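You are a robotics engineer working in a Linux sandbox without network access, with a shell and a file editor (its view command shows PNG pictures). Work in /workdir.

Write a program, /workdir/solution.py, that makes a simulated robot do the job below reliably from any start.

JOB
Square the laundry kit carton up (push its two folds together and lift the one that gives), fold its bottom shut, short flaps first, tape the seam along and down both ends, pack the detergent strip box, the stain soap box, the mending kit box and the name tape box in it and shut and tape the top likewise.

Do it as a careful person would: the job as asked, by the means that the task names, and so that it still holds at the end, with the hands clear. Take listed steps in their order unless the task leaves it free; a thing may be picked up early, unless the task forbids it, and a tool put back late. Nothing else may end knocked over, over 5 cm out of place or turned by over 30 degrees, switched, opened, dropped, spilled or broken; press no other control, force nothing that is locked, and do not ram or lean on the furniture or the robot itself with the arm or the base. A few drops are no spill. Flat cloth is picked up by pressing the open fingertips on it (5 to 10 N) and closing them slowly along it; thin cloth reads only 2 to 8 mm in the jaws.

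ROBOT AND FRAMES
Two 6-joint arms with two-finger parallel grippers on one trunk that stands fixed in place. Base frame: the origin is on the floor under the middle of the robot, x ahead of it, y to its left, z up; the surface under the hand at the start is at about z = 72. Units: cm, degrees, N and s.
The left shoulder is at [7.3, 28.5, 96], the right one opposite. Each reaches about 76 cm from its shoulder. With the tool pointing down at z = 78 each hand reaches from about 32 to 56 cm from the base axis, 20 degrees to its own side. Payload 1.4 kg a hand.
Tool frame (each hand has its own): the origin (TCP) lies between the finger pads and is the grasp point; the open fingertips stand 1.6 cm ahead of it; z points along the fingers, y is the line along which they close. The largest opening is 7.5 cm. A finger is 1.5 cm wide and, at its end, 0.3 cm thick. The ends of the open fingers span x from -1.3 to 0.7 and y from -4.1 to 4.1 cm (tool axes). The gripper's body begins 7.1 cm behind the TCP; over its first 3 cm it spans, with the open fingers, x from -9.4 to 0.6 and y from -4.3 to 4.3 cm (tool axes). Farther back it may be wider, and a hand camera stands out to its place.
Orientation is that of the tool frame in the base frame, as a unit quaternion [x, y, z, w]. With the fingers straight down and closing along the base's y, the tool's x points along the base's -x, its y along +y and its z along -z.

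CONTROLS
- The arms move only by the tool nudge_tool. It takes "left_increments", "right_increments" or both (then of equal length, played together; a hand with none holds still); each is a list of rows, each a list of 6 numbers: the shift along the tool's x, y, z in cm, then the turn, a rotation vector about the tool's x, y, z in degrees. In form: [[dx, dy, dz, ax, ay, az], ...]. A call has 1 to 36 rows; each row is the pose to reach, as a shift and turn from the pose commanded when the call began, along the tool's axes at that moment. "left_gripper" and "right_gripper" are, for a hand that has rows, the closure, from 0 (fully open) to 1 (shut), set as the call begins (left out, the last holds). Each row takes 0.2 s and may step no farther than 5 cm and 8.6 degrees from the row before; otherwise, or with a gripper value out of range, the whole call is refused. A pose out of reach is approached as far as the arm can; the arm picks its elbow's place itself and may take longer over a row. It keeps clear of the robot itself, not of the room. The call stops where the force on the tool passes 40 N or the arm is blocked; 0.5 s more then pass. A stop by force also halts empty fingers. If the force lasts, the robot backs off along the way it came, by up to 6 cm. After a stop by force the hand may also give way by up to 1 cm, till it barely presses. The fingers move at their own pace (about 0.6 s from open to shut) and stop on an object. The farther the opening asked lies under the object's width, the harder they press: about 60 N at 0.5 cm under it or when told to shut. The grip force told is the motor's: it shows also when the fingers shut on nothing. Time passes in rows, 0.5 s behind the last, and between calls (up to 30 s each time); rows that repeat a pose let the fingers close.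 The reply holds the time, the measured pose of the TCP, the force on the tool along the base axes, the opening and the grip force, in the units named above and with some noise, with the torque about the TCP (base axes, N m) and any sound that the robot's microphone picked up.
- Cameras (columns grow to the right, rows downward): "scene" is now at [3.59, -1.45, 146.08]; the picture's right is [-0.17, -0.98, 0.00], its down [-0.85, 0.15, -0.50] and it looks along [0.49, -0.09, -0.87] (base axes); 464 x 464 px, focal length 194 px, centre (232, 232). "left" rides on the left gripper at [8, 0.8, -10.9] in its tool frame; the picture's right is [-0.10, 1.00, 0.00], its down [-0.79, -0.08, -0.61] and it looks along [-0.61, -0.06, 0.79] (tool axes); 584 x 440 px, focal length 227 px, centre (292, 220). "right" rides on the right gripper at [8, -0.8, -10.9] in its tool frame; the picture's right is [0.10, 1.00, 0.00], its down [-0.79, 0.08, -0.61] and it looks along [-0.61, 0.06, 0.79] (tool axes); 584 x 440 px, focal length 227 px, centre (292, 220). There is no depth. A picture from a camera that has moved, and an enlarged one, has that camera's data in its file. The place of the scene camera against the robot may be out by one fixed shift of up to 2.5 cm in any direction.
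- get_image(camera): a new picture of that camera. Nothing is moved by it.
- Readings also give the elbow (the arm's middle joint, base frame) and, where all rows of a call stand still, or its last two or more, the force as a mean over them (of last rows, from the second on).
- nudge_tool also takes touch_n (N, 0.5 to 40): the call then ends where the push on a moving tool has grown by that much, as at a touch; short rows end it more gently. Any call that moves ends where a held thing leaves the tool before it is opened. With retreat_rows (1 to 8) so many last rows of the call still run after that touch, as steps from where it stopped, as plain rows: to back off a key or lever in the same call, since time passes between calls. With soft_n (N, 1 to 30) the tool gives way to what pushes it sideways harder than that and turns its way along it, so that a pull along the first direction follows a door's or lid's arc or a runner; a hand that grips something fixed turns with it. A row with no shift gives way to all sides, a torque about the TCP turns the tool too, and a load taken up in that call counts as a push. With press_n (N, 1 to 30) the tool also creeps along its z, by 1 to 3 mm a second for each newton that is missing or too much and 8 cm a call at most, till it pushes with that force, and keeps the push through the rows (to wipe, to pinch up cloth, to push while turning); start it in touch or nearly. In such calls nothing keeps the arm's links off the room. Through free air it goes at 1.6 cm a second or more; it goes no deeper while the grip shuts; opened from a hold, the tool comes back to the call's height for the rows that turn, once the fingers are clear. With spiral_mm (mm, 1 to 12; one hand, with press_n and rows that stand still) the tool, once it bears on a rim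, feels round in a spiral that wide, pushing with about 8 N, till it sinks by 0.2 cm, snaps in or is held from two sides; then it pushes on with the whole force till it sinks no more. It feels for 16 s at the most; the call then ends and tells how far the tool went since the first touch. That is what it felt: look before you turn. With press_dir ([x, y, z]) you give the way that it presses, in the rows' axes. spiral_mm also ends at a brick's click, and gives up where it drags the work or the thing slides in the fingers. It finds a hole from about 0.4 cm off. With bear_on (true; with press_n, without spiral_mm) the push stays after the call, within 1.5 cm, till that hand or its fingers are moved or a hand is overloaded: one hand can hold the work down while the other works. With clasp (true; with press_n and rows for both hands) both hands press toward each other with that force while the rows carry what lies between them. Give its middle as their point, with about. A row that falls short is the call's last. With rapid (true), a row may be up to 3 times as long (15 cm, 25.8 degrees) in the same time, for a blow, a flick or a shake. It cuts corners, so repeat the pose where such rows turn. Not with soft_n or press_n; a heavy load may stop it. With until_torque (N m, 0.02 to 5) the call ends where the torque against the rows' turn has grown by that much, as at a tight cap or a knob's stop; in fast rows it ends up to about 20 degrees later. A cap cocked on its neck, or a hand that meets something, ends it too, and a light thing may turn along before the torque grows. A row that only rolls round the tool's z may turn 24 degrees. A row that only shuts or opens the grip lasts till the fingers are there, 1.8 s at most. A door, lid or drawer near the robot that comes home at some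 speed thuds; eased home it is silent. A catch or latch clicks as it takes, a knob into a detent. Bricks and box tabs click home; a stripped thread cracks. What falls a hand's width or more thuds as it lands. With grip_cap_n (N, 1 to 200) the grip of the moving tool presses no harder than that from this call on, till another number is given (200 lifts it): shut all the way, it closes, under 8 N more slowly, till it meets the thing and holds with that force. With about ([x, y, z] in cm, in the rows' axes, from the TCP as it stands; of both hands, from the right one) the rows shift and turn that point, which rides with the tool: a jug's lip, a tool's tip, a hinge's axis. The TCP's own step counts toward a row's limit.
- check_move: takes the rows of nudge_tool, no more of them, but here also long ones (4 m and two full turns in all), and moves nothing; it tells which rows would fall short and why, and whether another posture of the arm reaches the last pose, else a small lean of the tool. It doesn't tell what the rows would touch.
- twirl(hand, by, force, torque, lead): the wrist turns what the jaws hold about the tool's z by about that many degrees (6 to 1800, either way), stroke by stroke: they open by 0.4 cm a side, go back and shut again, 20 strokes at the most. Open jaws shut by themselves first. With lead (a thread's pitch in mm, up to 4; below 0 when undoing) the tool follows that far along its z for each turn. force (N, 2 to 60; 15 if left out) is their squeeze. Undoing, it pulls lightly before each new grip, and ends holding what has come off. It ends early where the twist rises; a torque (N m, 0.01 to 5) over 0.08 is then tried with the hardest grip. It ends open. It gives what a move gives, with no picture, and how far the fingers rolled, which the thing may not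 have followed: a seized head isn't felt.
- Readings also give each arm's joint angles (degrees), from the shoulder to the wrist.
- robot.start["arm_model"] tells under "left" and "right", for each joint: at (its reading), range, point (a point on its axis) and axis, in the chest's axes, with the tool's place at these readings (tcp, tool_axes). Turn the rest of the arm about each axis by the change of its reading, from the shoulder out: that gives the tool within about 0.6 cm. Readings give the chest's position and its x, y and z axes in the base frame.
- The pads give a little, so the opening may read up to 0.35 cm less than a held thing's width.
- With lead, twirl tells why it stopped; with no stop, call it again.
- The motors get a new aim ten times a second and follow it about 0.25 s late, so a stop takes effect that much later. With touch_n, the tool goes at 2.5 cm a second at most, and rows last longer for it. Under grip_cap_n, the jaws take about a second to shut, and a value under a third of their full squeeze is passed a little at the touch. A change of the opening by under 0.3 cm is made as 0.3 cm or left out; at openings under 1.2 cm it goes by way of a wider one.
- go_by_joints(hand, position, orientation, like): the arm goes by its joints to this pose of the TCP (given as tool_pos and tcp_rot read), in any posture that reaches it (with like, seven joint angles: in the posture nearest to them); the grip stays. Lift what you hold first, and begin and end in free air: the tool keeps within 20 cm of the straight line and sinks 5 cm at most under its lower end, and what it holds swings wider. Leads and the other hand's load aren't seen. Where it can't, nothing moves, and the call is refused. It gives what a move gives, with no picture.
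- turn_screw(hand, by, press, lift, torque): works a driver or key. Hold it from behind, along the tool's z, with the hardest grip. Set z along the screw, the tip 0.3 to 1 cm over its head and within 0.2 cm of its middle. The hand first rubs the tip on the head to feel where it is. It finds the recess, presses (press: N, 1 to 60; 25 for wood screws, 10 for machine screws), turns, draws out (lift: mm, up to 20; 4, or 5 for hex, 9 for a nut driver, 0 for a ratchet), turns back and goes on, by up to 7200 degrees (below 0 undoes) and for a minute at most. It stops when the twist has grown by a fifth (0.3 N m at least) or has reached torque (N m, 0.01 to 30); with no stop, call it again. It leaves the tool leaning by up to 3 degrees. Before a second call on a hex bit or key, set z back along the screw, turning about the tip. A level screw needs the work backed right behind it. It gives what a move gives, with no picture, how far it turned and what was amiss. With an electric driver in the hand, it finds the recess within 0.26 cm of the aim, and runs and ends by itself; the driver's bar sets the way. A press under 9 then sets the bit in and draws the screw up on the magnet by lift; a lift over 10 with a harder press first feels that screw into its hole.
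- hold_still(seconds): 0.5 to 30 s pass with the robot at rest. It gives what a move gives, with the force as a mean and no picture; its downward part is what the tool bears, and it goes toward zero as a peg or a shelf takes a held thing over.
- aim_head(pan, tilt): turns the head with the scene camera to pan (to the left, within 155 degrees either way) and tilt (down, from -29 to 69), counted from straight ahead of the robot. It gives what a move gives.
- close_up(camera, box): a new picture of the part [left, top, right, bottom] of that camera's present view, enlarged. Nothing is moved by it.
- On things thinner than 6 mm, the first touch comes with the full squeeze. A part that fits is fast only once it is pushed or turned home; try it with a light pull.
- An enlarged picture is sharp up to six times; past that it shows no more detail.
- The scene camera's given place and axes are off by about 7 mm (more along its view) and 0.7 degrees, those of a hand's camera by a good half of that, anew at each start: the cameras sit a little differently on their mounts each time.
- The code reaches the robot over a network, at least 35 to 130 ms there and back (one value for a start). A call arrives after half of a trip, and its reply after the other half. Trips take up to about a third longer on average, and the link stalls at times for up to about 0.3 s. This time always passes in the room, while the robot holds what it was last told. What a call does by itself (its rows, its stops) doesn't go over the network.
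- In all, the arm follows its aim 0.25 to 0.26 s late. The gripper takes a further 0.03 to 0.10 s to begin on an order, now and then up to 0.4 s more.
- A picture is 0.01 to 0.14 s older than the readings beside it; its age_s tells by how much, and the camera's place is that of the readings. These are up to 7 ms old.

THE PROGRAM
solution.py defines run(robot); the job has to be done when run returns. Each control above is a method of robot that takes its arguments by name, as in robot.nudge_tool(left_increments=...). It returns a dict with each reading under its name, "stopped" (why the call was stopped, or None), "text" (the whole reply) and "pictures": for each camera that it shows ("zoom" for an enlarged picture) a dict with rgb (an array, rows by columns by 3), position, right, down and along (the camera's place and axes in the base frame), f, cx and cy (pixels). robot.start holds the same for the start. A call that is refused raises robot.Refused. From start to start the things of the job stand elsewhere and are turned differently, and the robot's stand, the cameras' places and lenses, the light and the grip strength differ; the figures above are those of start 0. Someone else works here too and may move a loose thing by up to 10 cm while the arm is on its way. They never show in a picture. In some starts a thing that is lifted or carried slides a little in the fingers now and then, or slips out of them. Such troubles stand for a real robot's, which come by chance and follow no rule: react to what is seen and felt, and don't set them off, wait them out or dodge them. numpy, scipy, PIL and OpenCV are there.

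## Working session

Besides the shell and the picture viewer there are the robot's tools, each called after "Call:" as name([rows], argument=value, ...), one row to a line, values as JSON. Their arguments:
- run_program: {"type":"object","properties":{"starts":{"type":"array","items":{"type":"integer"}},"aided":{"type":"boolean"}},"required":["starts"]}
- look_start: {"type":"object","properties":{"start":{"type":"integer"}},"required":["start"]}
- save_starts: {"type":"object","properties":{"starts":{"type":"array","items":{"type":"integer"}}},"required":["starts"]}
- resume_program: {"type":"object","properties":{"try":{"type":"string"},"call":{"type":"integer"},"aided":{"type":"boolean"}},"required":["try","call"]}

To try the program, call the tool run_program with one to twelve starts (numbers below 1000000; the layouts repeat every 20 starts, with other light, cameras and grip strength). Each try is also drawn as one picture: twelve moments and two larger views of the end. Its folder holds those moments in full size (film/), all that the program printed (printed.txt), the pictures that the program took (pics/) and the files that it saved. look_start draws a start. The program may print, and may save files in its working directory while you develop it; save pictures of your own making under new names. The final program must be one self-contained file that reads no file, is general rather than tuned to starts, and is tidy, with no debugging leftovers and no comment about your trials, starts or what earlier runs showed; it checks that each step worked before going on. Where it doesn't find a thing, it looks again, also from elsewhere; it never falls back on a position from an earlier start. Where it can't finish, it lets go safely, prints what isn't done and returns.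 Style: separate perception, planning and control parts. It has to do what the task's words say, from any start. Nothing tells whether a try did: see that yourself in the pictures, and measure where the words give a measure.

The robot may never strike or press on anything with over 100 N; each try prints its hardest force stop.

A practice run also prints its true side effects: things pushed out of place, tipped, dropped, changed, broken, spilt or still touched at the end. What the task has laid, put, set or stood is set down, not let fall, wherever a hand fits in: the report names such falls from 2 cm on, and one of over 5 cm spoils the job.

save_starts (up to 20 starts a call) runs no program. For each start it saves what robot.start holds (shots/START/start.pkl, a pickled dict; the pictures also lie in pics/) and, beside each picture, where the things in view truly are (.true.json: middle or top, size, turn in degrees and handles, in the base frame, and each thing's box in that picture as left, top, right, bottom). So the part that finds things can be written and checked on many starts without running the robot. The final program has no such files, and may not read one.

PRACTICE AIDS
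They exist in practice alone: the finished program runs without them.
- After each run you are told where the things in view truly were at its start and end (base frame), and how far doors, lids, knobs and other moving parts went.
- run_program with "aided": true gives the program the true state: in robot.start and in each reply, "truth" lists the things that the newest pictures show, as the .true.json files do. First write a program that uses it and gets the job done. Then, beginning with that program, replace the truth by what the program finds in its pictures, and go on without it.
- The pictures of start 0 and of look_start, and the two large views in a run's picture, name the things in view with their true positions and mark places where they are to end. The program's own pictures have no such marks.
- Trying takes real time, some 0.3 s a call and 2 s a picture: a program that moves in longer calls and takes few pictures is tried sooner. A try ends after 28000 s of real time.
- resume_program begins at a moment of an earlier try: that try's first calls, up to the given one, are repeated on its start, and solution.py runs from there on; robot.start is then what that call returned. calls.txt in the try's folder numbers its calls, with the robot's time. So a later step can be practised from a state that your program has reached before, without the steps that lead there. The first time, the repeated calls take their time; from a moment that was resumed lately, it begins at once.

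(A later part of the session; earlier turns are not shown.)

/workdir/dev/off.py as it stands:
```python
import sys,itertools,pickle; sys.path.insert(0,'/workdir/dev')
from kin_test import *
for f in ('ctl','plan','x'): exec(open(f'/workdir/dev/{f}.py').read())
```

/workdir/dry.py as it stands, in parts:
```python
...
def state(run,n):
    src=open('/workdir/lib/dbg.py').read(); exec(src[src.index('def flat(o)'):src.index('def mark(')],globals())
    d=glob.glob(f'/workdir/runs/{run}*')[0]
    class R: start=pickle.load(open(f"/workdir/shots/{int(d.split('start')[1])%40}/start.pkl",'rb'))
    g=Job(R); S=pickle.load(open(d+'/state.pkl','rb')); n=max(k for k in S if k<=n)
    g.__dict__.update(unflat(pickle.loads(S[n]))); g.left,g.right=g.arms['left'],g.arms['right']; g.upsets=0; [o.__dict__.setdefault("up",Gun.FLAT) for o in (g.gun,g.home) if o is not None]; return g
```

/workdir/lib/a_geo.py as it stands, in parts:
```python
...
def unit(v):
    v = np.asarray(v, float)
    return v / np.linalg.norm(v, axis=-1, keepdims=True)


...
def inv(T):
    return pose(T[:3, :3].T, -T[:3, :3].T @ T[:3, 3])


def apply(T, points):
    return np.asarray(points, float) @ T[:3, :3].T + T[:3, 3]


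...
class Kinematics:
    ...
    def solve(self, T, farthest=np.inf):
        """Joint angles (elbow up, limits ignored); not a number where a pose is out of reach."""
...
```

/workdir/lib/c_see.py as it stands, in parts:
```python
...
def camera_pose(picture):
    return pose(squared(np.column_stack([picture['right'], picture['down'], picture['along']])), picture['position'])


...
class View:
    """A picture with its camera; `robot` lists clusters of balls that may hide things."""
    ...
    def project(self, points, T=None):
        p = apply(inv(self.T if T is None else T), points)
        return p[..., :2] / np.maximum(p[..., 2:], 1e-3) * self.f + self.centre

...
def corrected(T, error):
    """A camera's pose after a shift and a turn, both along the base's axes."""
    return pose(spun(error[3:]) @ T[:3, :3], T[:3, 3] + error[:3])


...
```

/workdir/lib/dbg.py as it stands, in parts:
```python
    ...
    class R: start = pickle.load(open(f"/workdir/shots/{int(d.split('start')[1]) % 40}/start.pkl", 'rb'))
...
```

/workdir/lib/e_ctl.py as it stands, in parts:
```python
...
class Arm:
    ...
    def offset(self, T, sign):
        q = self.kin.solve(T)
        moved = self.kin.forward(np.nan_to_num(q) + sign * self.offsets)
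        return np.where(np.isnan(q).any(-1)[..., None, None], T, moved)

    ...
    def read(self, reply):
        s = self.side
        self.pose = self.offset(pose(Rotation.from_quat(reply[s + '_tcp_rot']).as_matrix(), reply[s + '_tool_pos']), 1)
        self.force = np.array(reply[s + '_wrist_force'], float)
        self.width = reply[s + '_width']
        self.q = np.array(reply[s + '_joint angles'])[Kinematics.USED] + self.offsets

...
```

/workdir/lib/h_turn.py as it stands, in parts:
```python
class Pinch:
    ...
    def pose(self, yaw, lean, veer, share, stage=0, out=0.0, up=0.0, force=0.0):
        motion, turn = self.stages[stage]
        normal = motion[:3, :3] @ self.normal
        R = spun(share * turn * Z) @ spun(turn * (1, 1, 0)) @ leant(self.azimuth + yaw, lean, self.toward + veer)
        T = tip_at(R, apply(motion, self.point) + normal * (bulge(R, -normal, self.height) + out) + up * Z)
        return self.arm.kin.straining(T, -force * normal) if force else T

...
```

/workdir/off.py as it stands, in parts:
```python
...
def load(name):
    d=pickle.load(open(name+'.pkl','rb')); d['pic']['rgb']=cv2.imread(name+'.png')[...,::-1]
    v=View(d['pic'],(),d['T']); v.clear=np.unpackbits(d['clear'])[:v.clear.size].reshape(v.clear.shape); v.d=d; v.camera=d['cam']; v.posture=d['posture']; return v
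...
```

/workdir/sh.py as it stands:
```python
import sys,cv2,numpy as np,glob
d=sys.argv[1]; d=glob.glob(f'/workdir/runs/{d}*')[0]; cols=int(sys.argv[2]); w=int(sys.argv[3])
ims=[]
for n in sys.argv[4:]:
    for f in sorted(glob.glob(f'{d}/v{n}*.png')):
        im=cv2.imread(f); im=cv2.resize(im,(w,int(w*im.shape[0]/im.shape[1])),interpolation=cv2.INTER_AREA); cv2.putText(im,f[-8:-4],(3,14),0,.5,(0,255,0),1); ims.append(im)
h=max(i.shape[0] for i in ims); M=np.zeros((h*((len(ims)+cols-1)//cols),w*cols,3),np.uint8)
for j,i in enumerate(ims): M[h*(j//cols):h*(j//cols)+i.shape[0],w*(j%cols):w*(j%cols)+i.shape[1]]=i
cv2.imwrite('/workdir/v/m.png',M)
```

View /workdir/v/m.png

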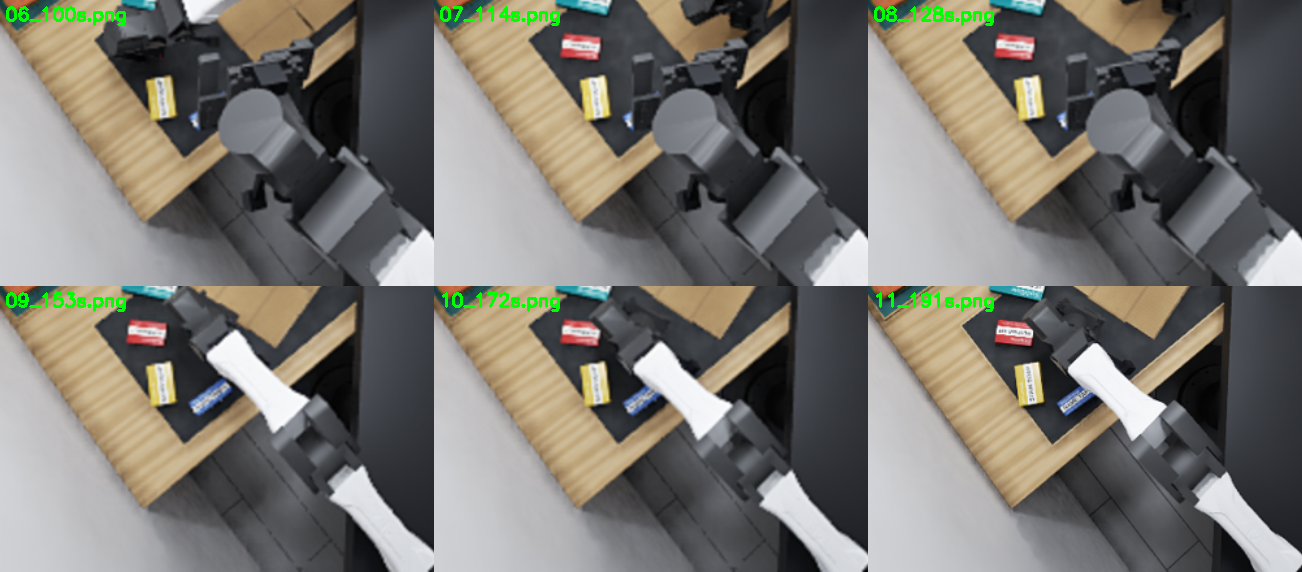

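```bash
cd /workdir; cat > lib/x3.py <<'E'
def run(robot):
    ims = [robot.get_image(camera=c)['pictures'][c] for c in ('scene', 'left', 'right')]
    pickle.dump(ims, open('ims.pkl', 'wb'))
    cv2.imwrite('all.png', np.hstack([p['rgb'][:440, :, ::-1] for p in ims]))
    r = robot.hold_still(seconds=0.5)
    print(r['right_tool_pos'], r['right_tcp_rot'], r['right_joint angles'])
E
./mkj x3
```

```text
(no output)
```

Call:
resume_program(try="135_start29", call=78, aided=true)

```text
start 29: the program ran to its end; ended at 166 s after 4 calls; force stops 0; side effects: lk carton is still touched; lk carton back bottom is still touched; lk carton right is still touched; lk carton left is still touched; picture: runs/136_start29/film.png
truly, at the start (base frame, cm): detergent strip box middle [61.3, -19.2, 74.3], turned -7.0 degrees; laundry kit carton inside top [32.6, -18.3, 80.7], turned -135.0 degrees; stain soap box middle [55.6, 2.4, 74.4], turned -75.0 degrees; mending kit box middle [40.7, -3.8, 74.0], turned 131.0 degrees; name tape box middle [45.0, 4.0, 74.1], turned -138.0 degrees; laundry kit carton back wall middle [25.2, -32.1, 74.0], turned to 178.0 degrees (shut 90.0, open 0.0); black work board middle [30.5, -28.2, 72.4], turned -135.0 degrees; laundry kit carton left bottom flap middle [32.3, -13.0, 73.7], turned to 0.0 degrees (shut 90.0, open 0.0); laundry kit carton back bottom flap middle [18.9, -25.8, 74.0], turned to 0.0 degrees (shut 90.0, open 0.0); laundry kit carton back top flap middle [31.5, -38.3, 74.0], turned to 0.0 degrees (shut 90.0, open 0.0); laundry kit carton left wall middle [38.3, -19.0, 73.7], turned to 2.0 degrees (shut 90.0, open 0.0); laundry kit carton front bottom flap middle [29.5, -15.2, 73.1], turned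 to 0.0 degrees (shut 90.0, open 0.0); laundry kit carton front top flap middle [42.1, -27.7, 73.1], turned to 0.0 degrees (shut 90.0, open 0.0); laundry kit carton left top flap middle [44.3, -25.0, 73.7], turned to 0.0 degrees (shut 90.0, open 0.0); carton leaflet middle [50.9, -55.4, 85.3], turned -144.0 degrees; red tape gun middle [7.5, -51.8, 75.8], turned -45.0 degrees
truly, at the end (base frame, cm): laundry kit carton middle [37.7, -23.6, 73.5], turned -120.0 degrees; detergent strip box middle [61.3, -19.2, 74.3], turned -7.0 degrees; laundry kit carton inside top [33.7, -21.0, 81.0], turned -120.0 degrees; stain soap box middle [55.6, 2.4, 74.4], turned -75.0 degrees; mending kit box middle [60.5, -8.2, 74.0], turned -1.0 degrees; name tape box middle [45.0, 4.0, 74.1], turned -138.0 degrees; laundry kit carton left wall middle [39.7, -19.8, 76.8], turned to 23.6 degrees (shut 90.0, open 0.0); laundry kit carton left bottom flap middle [32.4, -15.5, 76.5], turned to -0.7 degrees (shut 90.0, open 0.0); laundry kit carton back wall middle [30.7, -35.2, 80.2], turned to 156.4 degrees (shut 90.0, open 0.0); laundry kit carton left top flap middle [47.1, -24.0, 77.1], turned to 0.0 degrees (shut 90.0, open 0.0); laundry kit carton right bottom flap middle [21.2, -34.8, 76.4], turned to -3.5 degrees (shut 90.0, open 0.0); laundry kit carton front bottom flap middle [30.0, -19.1, 73.3], turned to 2.2 degrees (shut 90.0, open 0.0); laundry kit carton back bottom flap middle [23.0, -30.8, 79.5], turned to 5.5 degrees (shut 90.0, open 0.0); laundry kit carton back top flap middle [38.3, -39.6, 80.6], turned to 0.0 degrees (shut 90.0, open 0.0); laundry kit carton front top flap middle [45.4, -28.0, 73.8], turned to 0.0 degrees (shut 90.0, open 0.0); red tape gun middle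 [7.5, -51.8, 75.8], turned -45.0 degrees
truly, parts that move: laundry kit carton back wall turns from 90 (shut) to 0 (open) degrees: 178 at the start, 156.3 to 178 on the way, 156.4 at the end; laundry kit carton left bottom flap turns from 90 (shut) to 0 (open) degrees: 0 at the start, -0.7 to 0 on the way, -0.7 at the end; laundry kit carton back bottom flap turns from 90 (shut) to 0 (open) degrees: 0 at the start, 0 to 5.5 on the way, 5.5 at the end; laundry kit carton back top flap turns from 90 (shut) to 0 (open) degrees: 0 at the start, 0 to 0 on the way, 0 at the end; laundry kit carton left wall turns from 90 (shut) to 0 (open) degrees: 2 at the start, 2 to 23.8 on the way, 23.6 at the end; laundry kit carton front bottom flap turns from 90 (shut) to 0 (open) degrees: 0 at the start, 0 to 2.2 on the way, 2.2 at the end; laundry kit carton front top flap turns from 90 (shut) to 0 (open) degrees: 0 at the start, 0 to 0 on the way, 0 at the end; laundry kit carton left top flap turns from 90 (shut) to 0 (open) degrees: 0 at the start, 0 to 0 on the way, 0 at the end
[25.16, -44.42, 81.17] [0.455, 0.89, -0.008, 0.014] [-39.3, 13.6, 0.0, 130.5, 34.1, 90.5, 14.8]
```

View /workdir/runs/136_start29/all.png

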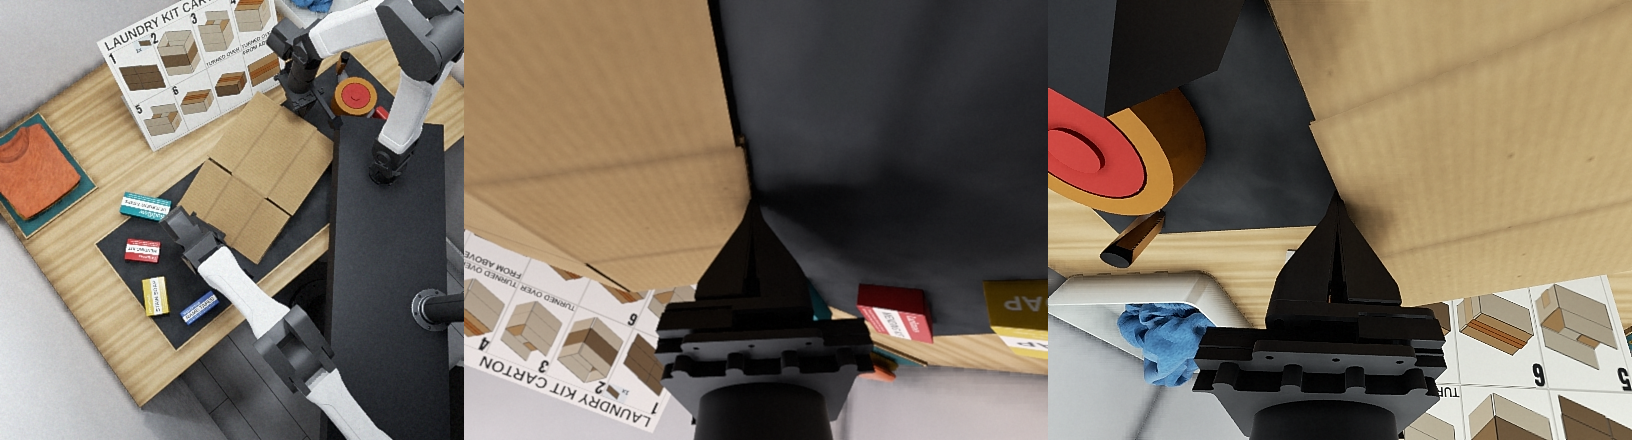

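```bash
cd /workdir; cat > t4.py <<'E'
exec(open('/workdir/dry.py').read())
ims=pickle.load(open('runs/136_start29/ims.pkl','rb'))
p=ims[2]; T=camera_pose(p); print(T[:3,3])
def ray(p,u,v): return camera_pose(p)[:3,:3]@np.array([(u-p['cx'])/p['f'],(v-p['cy'])/p['f'],1])
for uv in ((57,116),(167,70),(195,0),(57,0),(0,100)):
    d=ray(p,*uv); o=T[:3,3]
    print(uv,[ (o+d*(val-o[k])/d[k]).round(1) for k,val in ((0,15),(1,-41.5),(2,89.3),(2,84.5),(2,80))])
v=View(p); im=p['rgb'][...,::-1].copy()
im=cv2.resize(im,None,fx=2,fy=2)
for z,c in ((89.3,(0,255,0)),(84.5,(0,255,255)),(80,(0,0,255))):
    for a,b in (((15,-41.5),(15,0)),((15,-41.5),(-8,-41.5))):
        for q in v.project(np.linspace([*a,z],[*b,z],60)): cv2.circle(im,(int(2*q[0]),int(2*q[1])),2,c,-1)
im=np.clip(im.astype(float)**0.7*5.5,0,255).astype(np.uint8)
cv2.imwrite('v/m.png',im[:560,:800])
E
python3 t4.py
```

```text
[ 19.65 -38.07  91.91]
(57, 116) [array([ 15. , -45.2,  83.6]), array([ 17.4, -41.5,  87.9]), array([ 18.2, -40.3,  89.3]), array([ 15.5, -44.4,  84.5]), array([ 13. , -48.3,  80. ])]
(167, 70) [array([ 15. , -44.6,  75.3]), array([ 17.2, -41.5,  83.1]), array([ 18.9, -39.1,  89.3]), array([ 17.6, -41. ,  84.5]), array([ 16.3, -42.7,  80. ])]
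(195, 0) [array([ 15. , -40.5,  75.7]), array([ 13. , -41.5,  68.9]), array([ 18.9, -38.5,  89.3]), array([ 17.5, -39.2,  84.5]), array([ 16.2, -39.8,  80. ])]
(57, 0) [array([ 15. , -41.4,  84.4]), array([ 14.8, -41.5,  84.1]), array([ 18. , -39.2,  89.3]), array([ 15.1, -41.3,  84.5]), array([ 12.3, -43.3,  80. ])]
(0, 100) [array([ 15. , -43.9,  85.6]), array([ 16.9, -41.5,  88.2]), array([ 17.7, -40.5,  89.3]), array([ 14.2, -45. ,  84.5]), array([ 10.8, -49.2,  80. ])]
```

View /workdir/v/m.png

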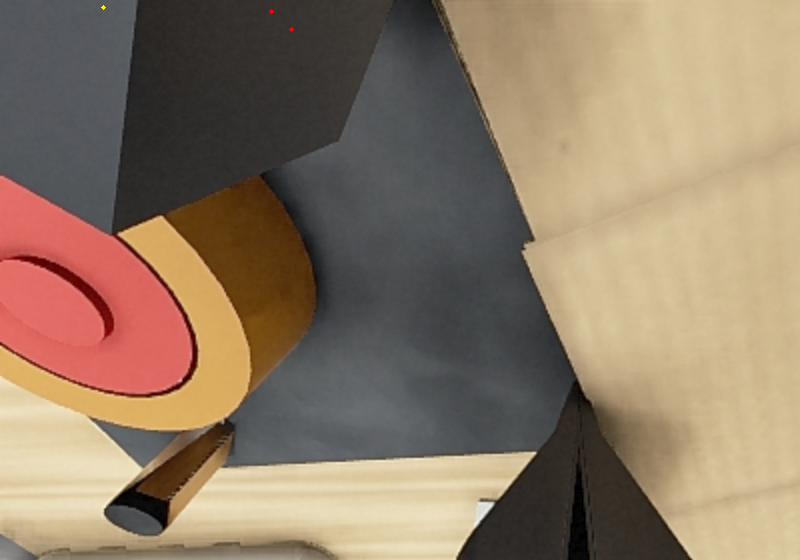

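```bash
cd /workdir; cat > t4.py <<'E'
exec(open('/workdir/dry.py').read())
ims=pickle.load(open('runs/136_start29/ims.pkl','rb'))
g=state('135_start29',42)
def ray(p,u,v,T): return T[:3,3], unit(T[:3,:3]@np.array([(u-p['cx'])/p['f'],(v-p['cy'])/p['f'],1]))
Ts=corrected(camera_pose(ims[0]),g.scene_error)
a=g.right; P=a.offset(pose(Rotation.from_quat([0.455, 0.89, -0.008, 0.014]).as_matrix(),[25.16, -44.42, 81.17]),1); Tr=P@a.mount
print(Ts[:3,3],Tr[:3,3],g.scene_error)
im=cv2.resize(ims[0]['rgb'][80:200,290:410,::-1],None,fx=6,fy=6,interpolation=cv2.INTER_CUBIC)
cv2.imwrite('v/m.png',np.clip(im.astype(float)**0.7*5.5,0,255).astype(np.uint8))
for nm,(p,uv,T) in dict(s=(ims[0],(341,120),Ts),s2=(ims[0],(332,300),Ts),r=(ims[2],(57,116),Tr),rb=(ims[2],(167,70),Tr),r2=(ims[2],(68,0),Tr),rb2=(ims[2],(195,0),Tr)).items():
    o,d=ray(p,*uv,T); print(nm,[(o+d*(z-o[2])/d[2]).round(1)[:2] for z in (89.3,88,86,84,82,80,78)])
E
python3 t4.py
```

```text
Traceback (most recent call last):
  File "/workdir/t4.py", line 3, in <module>
    g=state('135_start29',42)
  File "<string>", line 19, in state
FileNotFoundError: [Errno 2] No such file or directory: '/workdir/runs/135_start29/state.pkl'
```

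View /workdir/v/m.png

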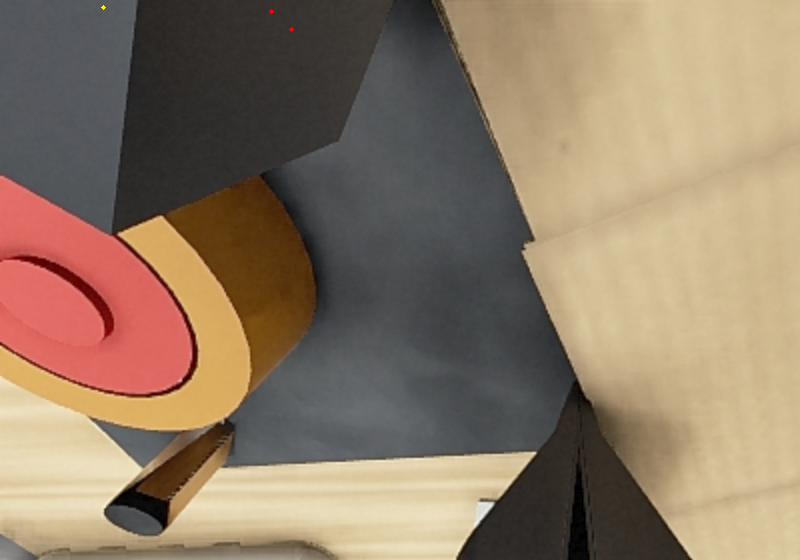

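```bash
cd /workdir; sed -i "s/state('135_start29',42)/state('134_start29',42)/" t4.py; python3 t4.py
```

```text
[ 38.17   7.64 171.87] [ 20.54 -38.1   91.33] [ 0.42  1.67  0.35 -0.17  0.45  0.33]
s [array([ 17.8, -40. ]), array([ 17.5, -40.7]), array([ 17. , -41.9]), array([ 16.5, -43. ]), array([ 16. , -44.2]), array([ 15.5, -45.3]), array([ 15. , -46.5])]
s2 [array([17.9,  0.4]), array([17.5,  0.3]), array([17. ,  0.1]), array([16.5, -0.1]), array([16.1, -0.2]), array([15.6, -0.4]), array([15.1, -0.6])]
r [array([ 19.4, -39.9]), array([ 18.6, -41.1]), array([ 17.4, -42.9]), array([ 16.3, -44.7]), array([ 15.1, -46.5]), array([ 13.9, -48.3]), array([ 12.7, -50.1])]
rb [array([ 20., -39.]), array([ 19.6, -39.5]), array([ 19. , -40.4]), array([ 18.5, -41.2]), array([ 17.9, -42.1]), array([ 17.3, -42.9]), array([ 16.8, -43.8])]
r2 [array([ 19.3, -39. ]), array([ 18.5, -39.6]), array([ 17.4, -40.5]), array([ 16.2, -41.3]), array([ 15. , -42.2]), array([ 13.8, -43.1]), array([ 12.6, -44. ])]
rb2 [array([ 20. , -38.5]), array([ 19.6, -38.7]), array([ 19., -39.]), array([ 18.5, -39.4]), array([ 17.9, -39.8]), array([ 17.3, -40.1]), array([ 16.8, -40.5])]
```

View /workdir/v/m.png

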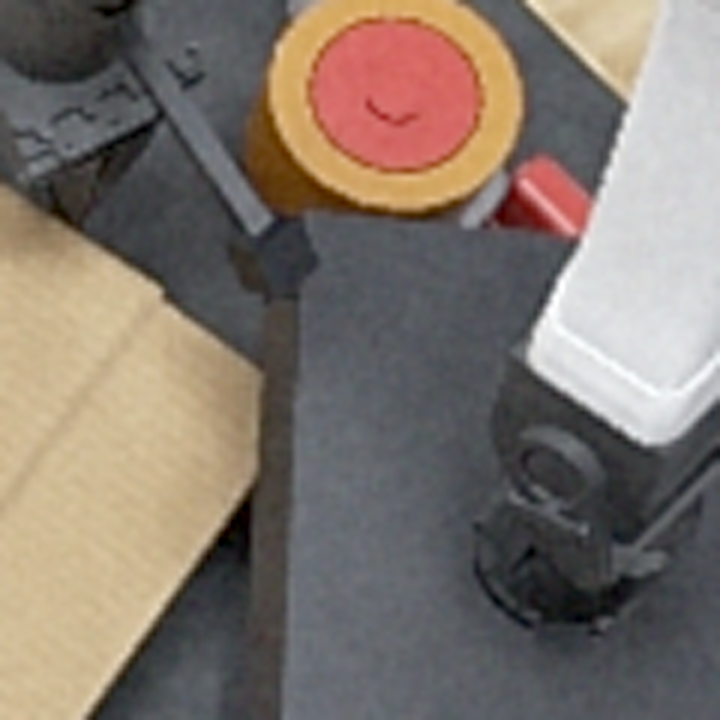

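```bash
cd /workdir; cat > t4.py <<'E'
exec(open('/workdir/dry.py').read())
c=np.array([16.,-42,84]); found=[]
for f in sorted(glob.glob('runs/134_start[23]*/v*[lr].pkl')):
    d=pickle.load(open(f,'rb')); n=int(f.split('/v')[-1][:-5])
    if n<26: continue
    T=d['T']; p=d['pic']; q=apply(inv(T),c)
    if q[2]>10:
        u=q[:2]/q[2]*p['f']+(p['cx'],p['cy'])
        if 60<u[0]<520 and 30<u[1]<220: found.append((f,T,p,u))
print(len(found))
chosen=[]
for x in found:
    if all(np.linalg.norm(x[1][:3,3]-y[1][:3,3])>14 for y in chosen): chosen.append(x)
ims=[]
for f,T,p,u in chosen[:8]:
    print(f,T[:3,3].round())
    im=cv2.imread(f[:-3]+'png'); im=np.clip(im.astype(float)**0.6*10,0,255).astype(np.uint8)
    im=cv2.resize(im,None,fx=2,fy=2)
    P=lambda q:(apply(inv(T),q)[:2]/apply(inv(T),q)[2]*p['f']+(p['cx'],p['cy']))*2
    for (x,y,z0,z1),col in (((15,-41.5,84.5,89.3),(0,255,255)),((17,-42,80,86),(0,0,255))):
        for a,b in (([x,y,z0],[x,y,z1]),([x,y,z0],[x,y+12,z0]),([x,y,z1],[x,y+12,z1]),([x,y,z1],[x-8,y,z1])):
            cv2.line(im,tuple(P(np.array(a)).astype(int)),tuple(P(np.array(b)).astype(int)),col,1)
    x0,y0=np.clip(u*2-170,0,None).astype(int); ims.append(cv2.copyMakeBorder(im,0,340,0,340,0)[y0:y0+340,x0:x0+340])
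while len(ims)%4: ims.append(ims[0]*0)
cv2.imwrite('v/m.png',np.vstack([np.hstack(ims[i:i+4]) for i in range(0,len(ims),4)]))
E
python3 t4.py
```

```text
72
runs/134_start20/v057l.pkl [ 20.   7. 105.]
runs/134_start20/v058r.pkl [ 20. -35. 104.]
runs/134_start29/v050l.pkl [ 36.  15. 115.]
runs/134_start30/v028l.pkl [36. 12. 96.]
runs/134_start30/v111l.pkl [ 12.  18. 115.]
runs/134_start30/v246r.pkl [ 22. -51.  96.]
runs/134_start36/v765l.pkl [ 29.  26. 105.]
```

View /workdir/v/m.png

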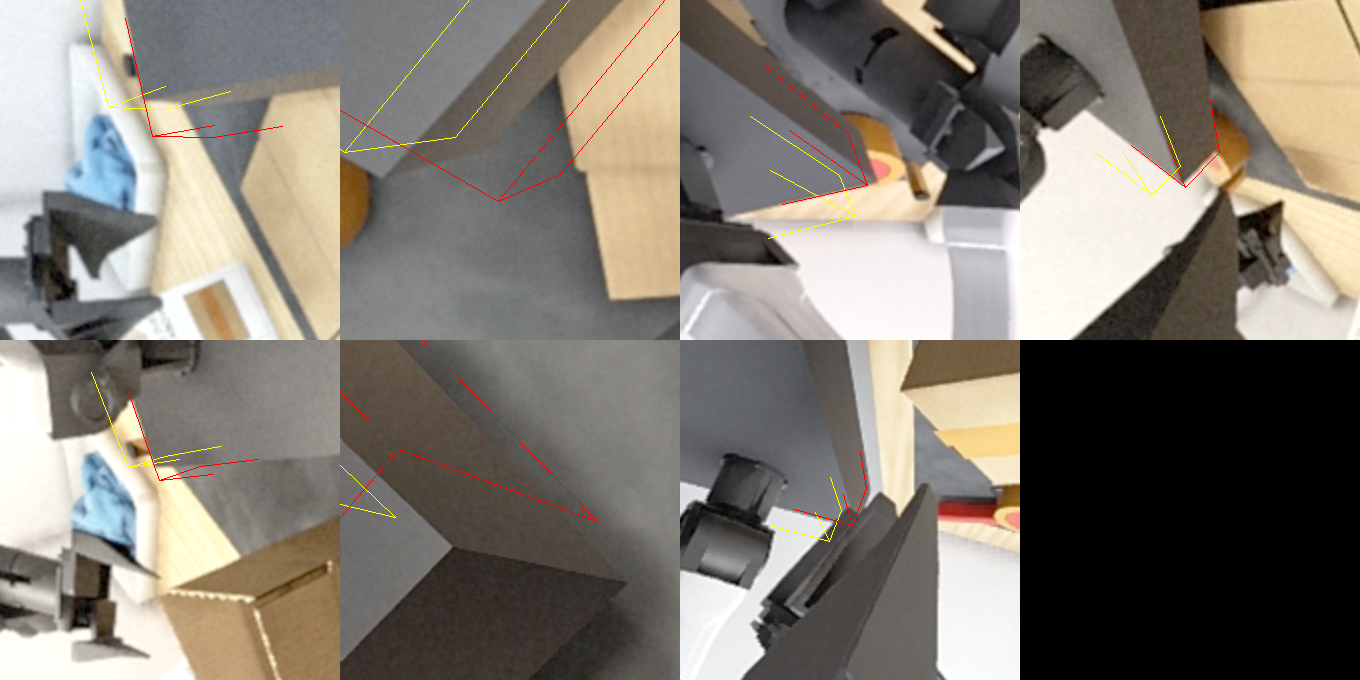

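```bash
cd /workdir; cat >> t4.py <<'E'
def tri(obs):
    A=np.zeros((3,3)); b=np.zeros(3); R=[]
    for i,(x,y) in obs.items():
        f,T,p,u=chosen[i]; x0,y0=np.clip(u*2-170,0,None).astype(int)
        d=unit(T[:3,:3]@np.array([((x+x0)/2-p['cx'])/p['f'],((y+y0)/2-p['cy'])/p['f'],1])); w=1/np.linalg.norm(T[:3,3]-c)
        M=np.eye(3)-np.outer(d,d); A+=w*M; b+=w*M@T[:3,3]; R.append((M,T[:3,3]))
    q=np.linalg.solve(A,b); print(q.round(1),[round(np.linalg.norm(M@(q-o)),1) for M,o in R])
tri({0:(145,103),1:(43,178),2:(188,186),3:(166,186),4:(160,128),5:(113,207)})
tri({1:(126,157),3:(198,152),5:(286,243)})
import pickle
print(pickle.load(open('shots/0/start.pkl','rb'))['arm_model']['right'])
E
python3 t4.py | tail -3; grep -n "PLATFORM" lib/*.py | cut -c1-150
```

```text
[ 15.5 -43.3  85.3] [np.float64(1.1), np.float64(0.9), np.float64(1.0), np.float64(1.0), np.float64(0.8), np.float64(0.4)]
[ 15.4 -43.6  79.5] [np.float64(1.1), np.float64(0.9), np.float64(0.6)]
{'at': [2.65, -3.02, 0.0, 96.71, 86.12, 89.66, 2.47], 'range': [[-148.0, 173.0], [-88.0, 118.0], [0.0, 0.0], [2.0, 175.0], [-88.0, 88.0], [2.0, 178.0], [-118.0, 118.0]], 'point': [[6.0, -30.0, -4.09], [8.0, -29.91, 0.0], [8.0, -29.91, 0.0], [6.61, -29.97, 26.36], [31.42, -28.82, 30.77], [35.39, -28.64, 23.39], [31.45, -28.8, 19.84]], 'axis': [[0.0, 0.0, 1.0], [-0.0462, 0.9989, 0.0], [0.0, 0.0, 0.0], [-0.0462, 0.9989, 0.0], [-0.0462, 0.9989, 0.0], [-0.9989, -0.0462, -0.0033], [0.003, 0.006, -1.0]], 'slides': [False, False, False, False, False, False, False], 'tcp': [27.09, -28.74, 6.73], 'tool_axes': [[-1.0, -0.0032, -0.003], [-0.0032, 1.0, 0.006], [0.003, 0.006, -1.0]]}
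lib/c_see.py:36:        covered = hidden(self.T[:3, 3], self.T[:3, 3] + 500 * self.rays(grid.reshape(-1, 2)), PLATFORM.T[None], PLATFORM.half[None])
lib/d_room.py:37:PLATFORM = Block(pose(p=[3.25, 0, 86.9]), [12.5, 42.0, 3.0])
lib/d_room.py:57:    for obstacle in (PLATFORM, MAST, *avoid):
lib/d_room.py:146:                             ~hidden(eye[:3, 3], points, PLATFORM.T[None], PLATFORM.half[None] + 1)) for eye in T[able] @ mount])
lib/h_turn.py:42:        return min(5.0 - over, *(obstacle.distance(balls) for obstacle in [PLATFORM, *self.obstacles([self.carton, *but])]))
lib/h_turn.py:200:        free = {aim: min(obstacle.distance(balls[len(hull):]) for obstacle in [PLATFORM, *self.obstacles([lying])]) for aim, balls i
```

```bash
cd /workdir; cat > t5.py <<'E'
import pickle,glob,sys
run,name,a,b=sys.argv[1],sys.argv[2],int(sys.argv[3]),int(sys.argv[4]); last=None
for f in sorted(glob.glob(f'/workdir/runs/{run}*/v*.pkl'),key=lambda f:int(f.split('/v')[-1][:-5])):
    n=int(f.split('/v')[-1][:-5])
    if a<=n<=b:
        t=[t for k,t in pickle.load(open(f,'rb'))['truth'].items() if name in k]
        s=t and (t[0]['centre'],t[0]['yaw'])
        if t and s!=last: print(f.split('/')[-1],s); last=s
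E
python3 t5.py 134_start20 deterg 20 100; ls runs/134_start20/ | grep "v0[4-9].*png" | tr '\n' ' '; sed -n 40,90p runs/134_start20/calls.txt | awk '{printf "%s:%s ", $1, substr($4,1,3)}'; grep -n "class Packet" -A32 lib/b_shapes.py
```

```text
v020l.pkl ([51.0, -18.0, 74.3], -47.0)
v056s.pkl ([50.3, -18.8, 74.3], -47.0)
v076s.pkl ([52.3, -17.2, 75.6], -46.0)
v042r.png v043s.png v045s.png v046r.png v056s.png v057l.png v058r.png v061r.png v062s.png v064s.png v065l.png v066r.png v076s.png v077l.png v078r.png v080r.png v081s.png v085r.png v086s.png v091s.png 40:nud 41:nud 42:get 43:clo 44:nud 45:clo 46:get 47:nud 48:nud 49:nud 50:nud 51:nud 52:nud 53:nud 54:clo 55:get 56:get 57:go_ 58:nud 59:get 60:clo 61:nud 62:clo 63:get 64:get 65:nud 66:nud 67:nud 68:nud 69:nud 70:nud 71:go_ 72:go_ 73:nud 74:clo 75:get 76:get 77:nud 78:get 79:clo 80:nud 81:nud 82:nud 83:get 84:clo 85:nud 86:nud 87:nud 88:nud 89:clo 90:nud 105:class Packet(Shape):
106-    """One of the small boxes; x runs along it, and `up` tells which of its length, width and height points up."""
107-    SPACING = 0.6
108-    KINDS = {'detergent strip box': ((12.0, 5.5, 2.8), 'teal'), 'stain soap box': ((8.5, 5.2, 3.0), 'yellow'),
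109-             'mending kit box': ((8.0, 5.0, 2.2), 'red'), 'name tape box': ((9.0, 3.4, 2.4), 'blue')}
110-
111-    def __init__(self, x, y, yaw, name, up=2):
112-        super().__init__(x, y, yaw)
113-        size, colour = self.KINDS[name]
114-        self.name, self.up, self.half, self.COLOURS = name, up, np.append(np.delete(size, up), size[up]) / 2, (colour,)
115-
116-    def parts(self):
117-        return shifted(self.foot, Z * self.half[2])[None], self.half[None]
118-
119-
120-class Gun(Shape):
121-    """The tape gun, placed by its roll. Its own x points from the handle to the roller and its z away from its steel plate.
122-
123-    `up` is the direction, along its own axes, that points up; it belongs on its plate, but may come to rest otherwise."""
124-    name, COLOURS = 'tape gun', ('red', 'amber')
125-    SPACING = 0.8
126-    STANCES = FLAT, FLIPPED, ON_BACK, ON_BELLY = (0, 0, 1), (0, 0, -1), (0.375, -0.927, 0), (0.115, 0.993, 0)
127-    MIDDLE = 2.9
128-    ROLLER = np.array([10.7, -6.0, MIDDLE])
129-    HANDLE = np.array([-12.35, -2.6, MIDDLE])
130-    HULL = np.vstack([HANDLE + CORNERS * [6.4, 1.15, 1.3]] +
131-                     [[[x + r * cos(a), y + r * sin(a), z] for a in range(0, 360, 15) for z in (0, 5.5)]
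132-                      for x, y, r in ((0, 0, 5.45), (*ROLLER[:2], 1.2))])
133-    BALLS = np.array([[-17.5, -2.6, 2.9, 1.7], [-14, -2.6, 2.9, 1.7], [-10.5, -2.6, 2.9, 1.7], [-6, -3.5, 1, 2.2],
134-                      [10.7, -6, 1.5, 1.6], [10.7, -6, 4.3, 1.6], [5, -4, 1.2, 2.5], [5, -4, 4.3, 2.0], [9.5, -3, 2.9, 2]] +
135-                     [[3 * cos(a), 3 * sin(a), 2.9, 3.4] for a in range(0, 360, 60)])
136-
137-    def __init__(self, x, y, yaw, up=FLAT):
```

```bash
cd /workdir; python3 sh.py 134_start20 3 440 046r 056s 058r 061r 066r 076s 080r 085r 086s
```

```text
(no output)
```

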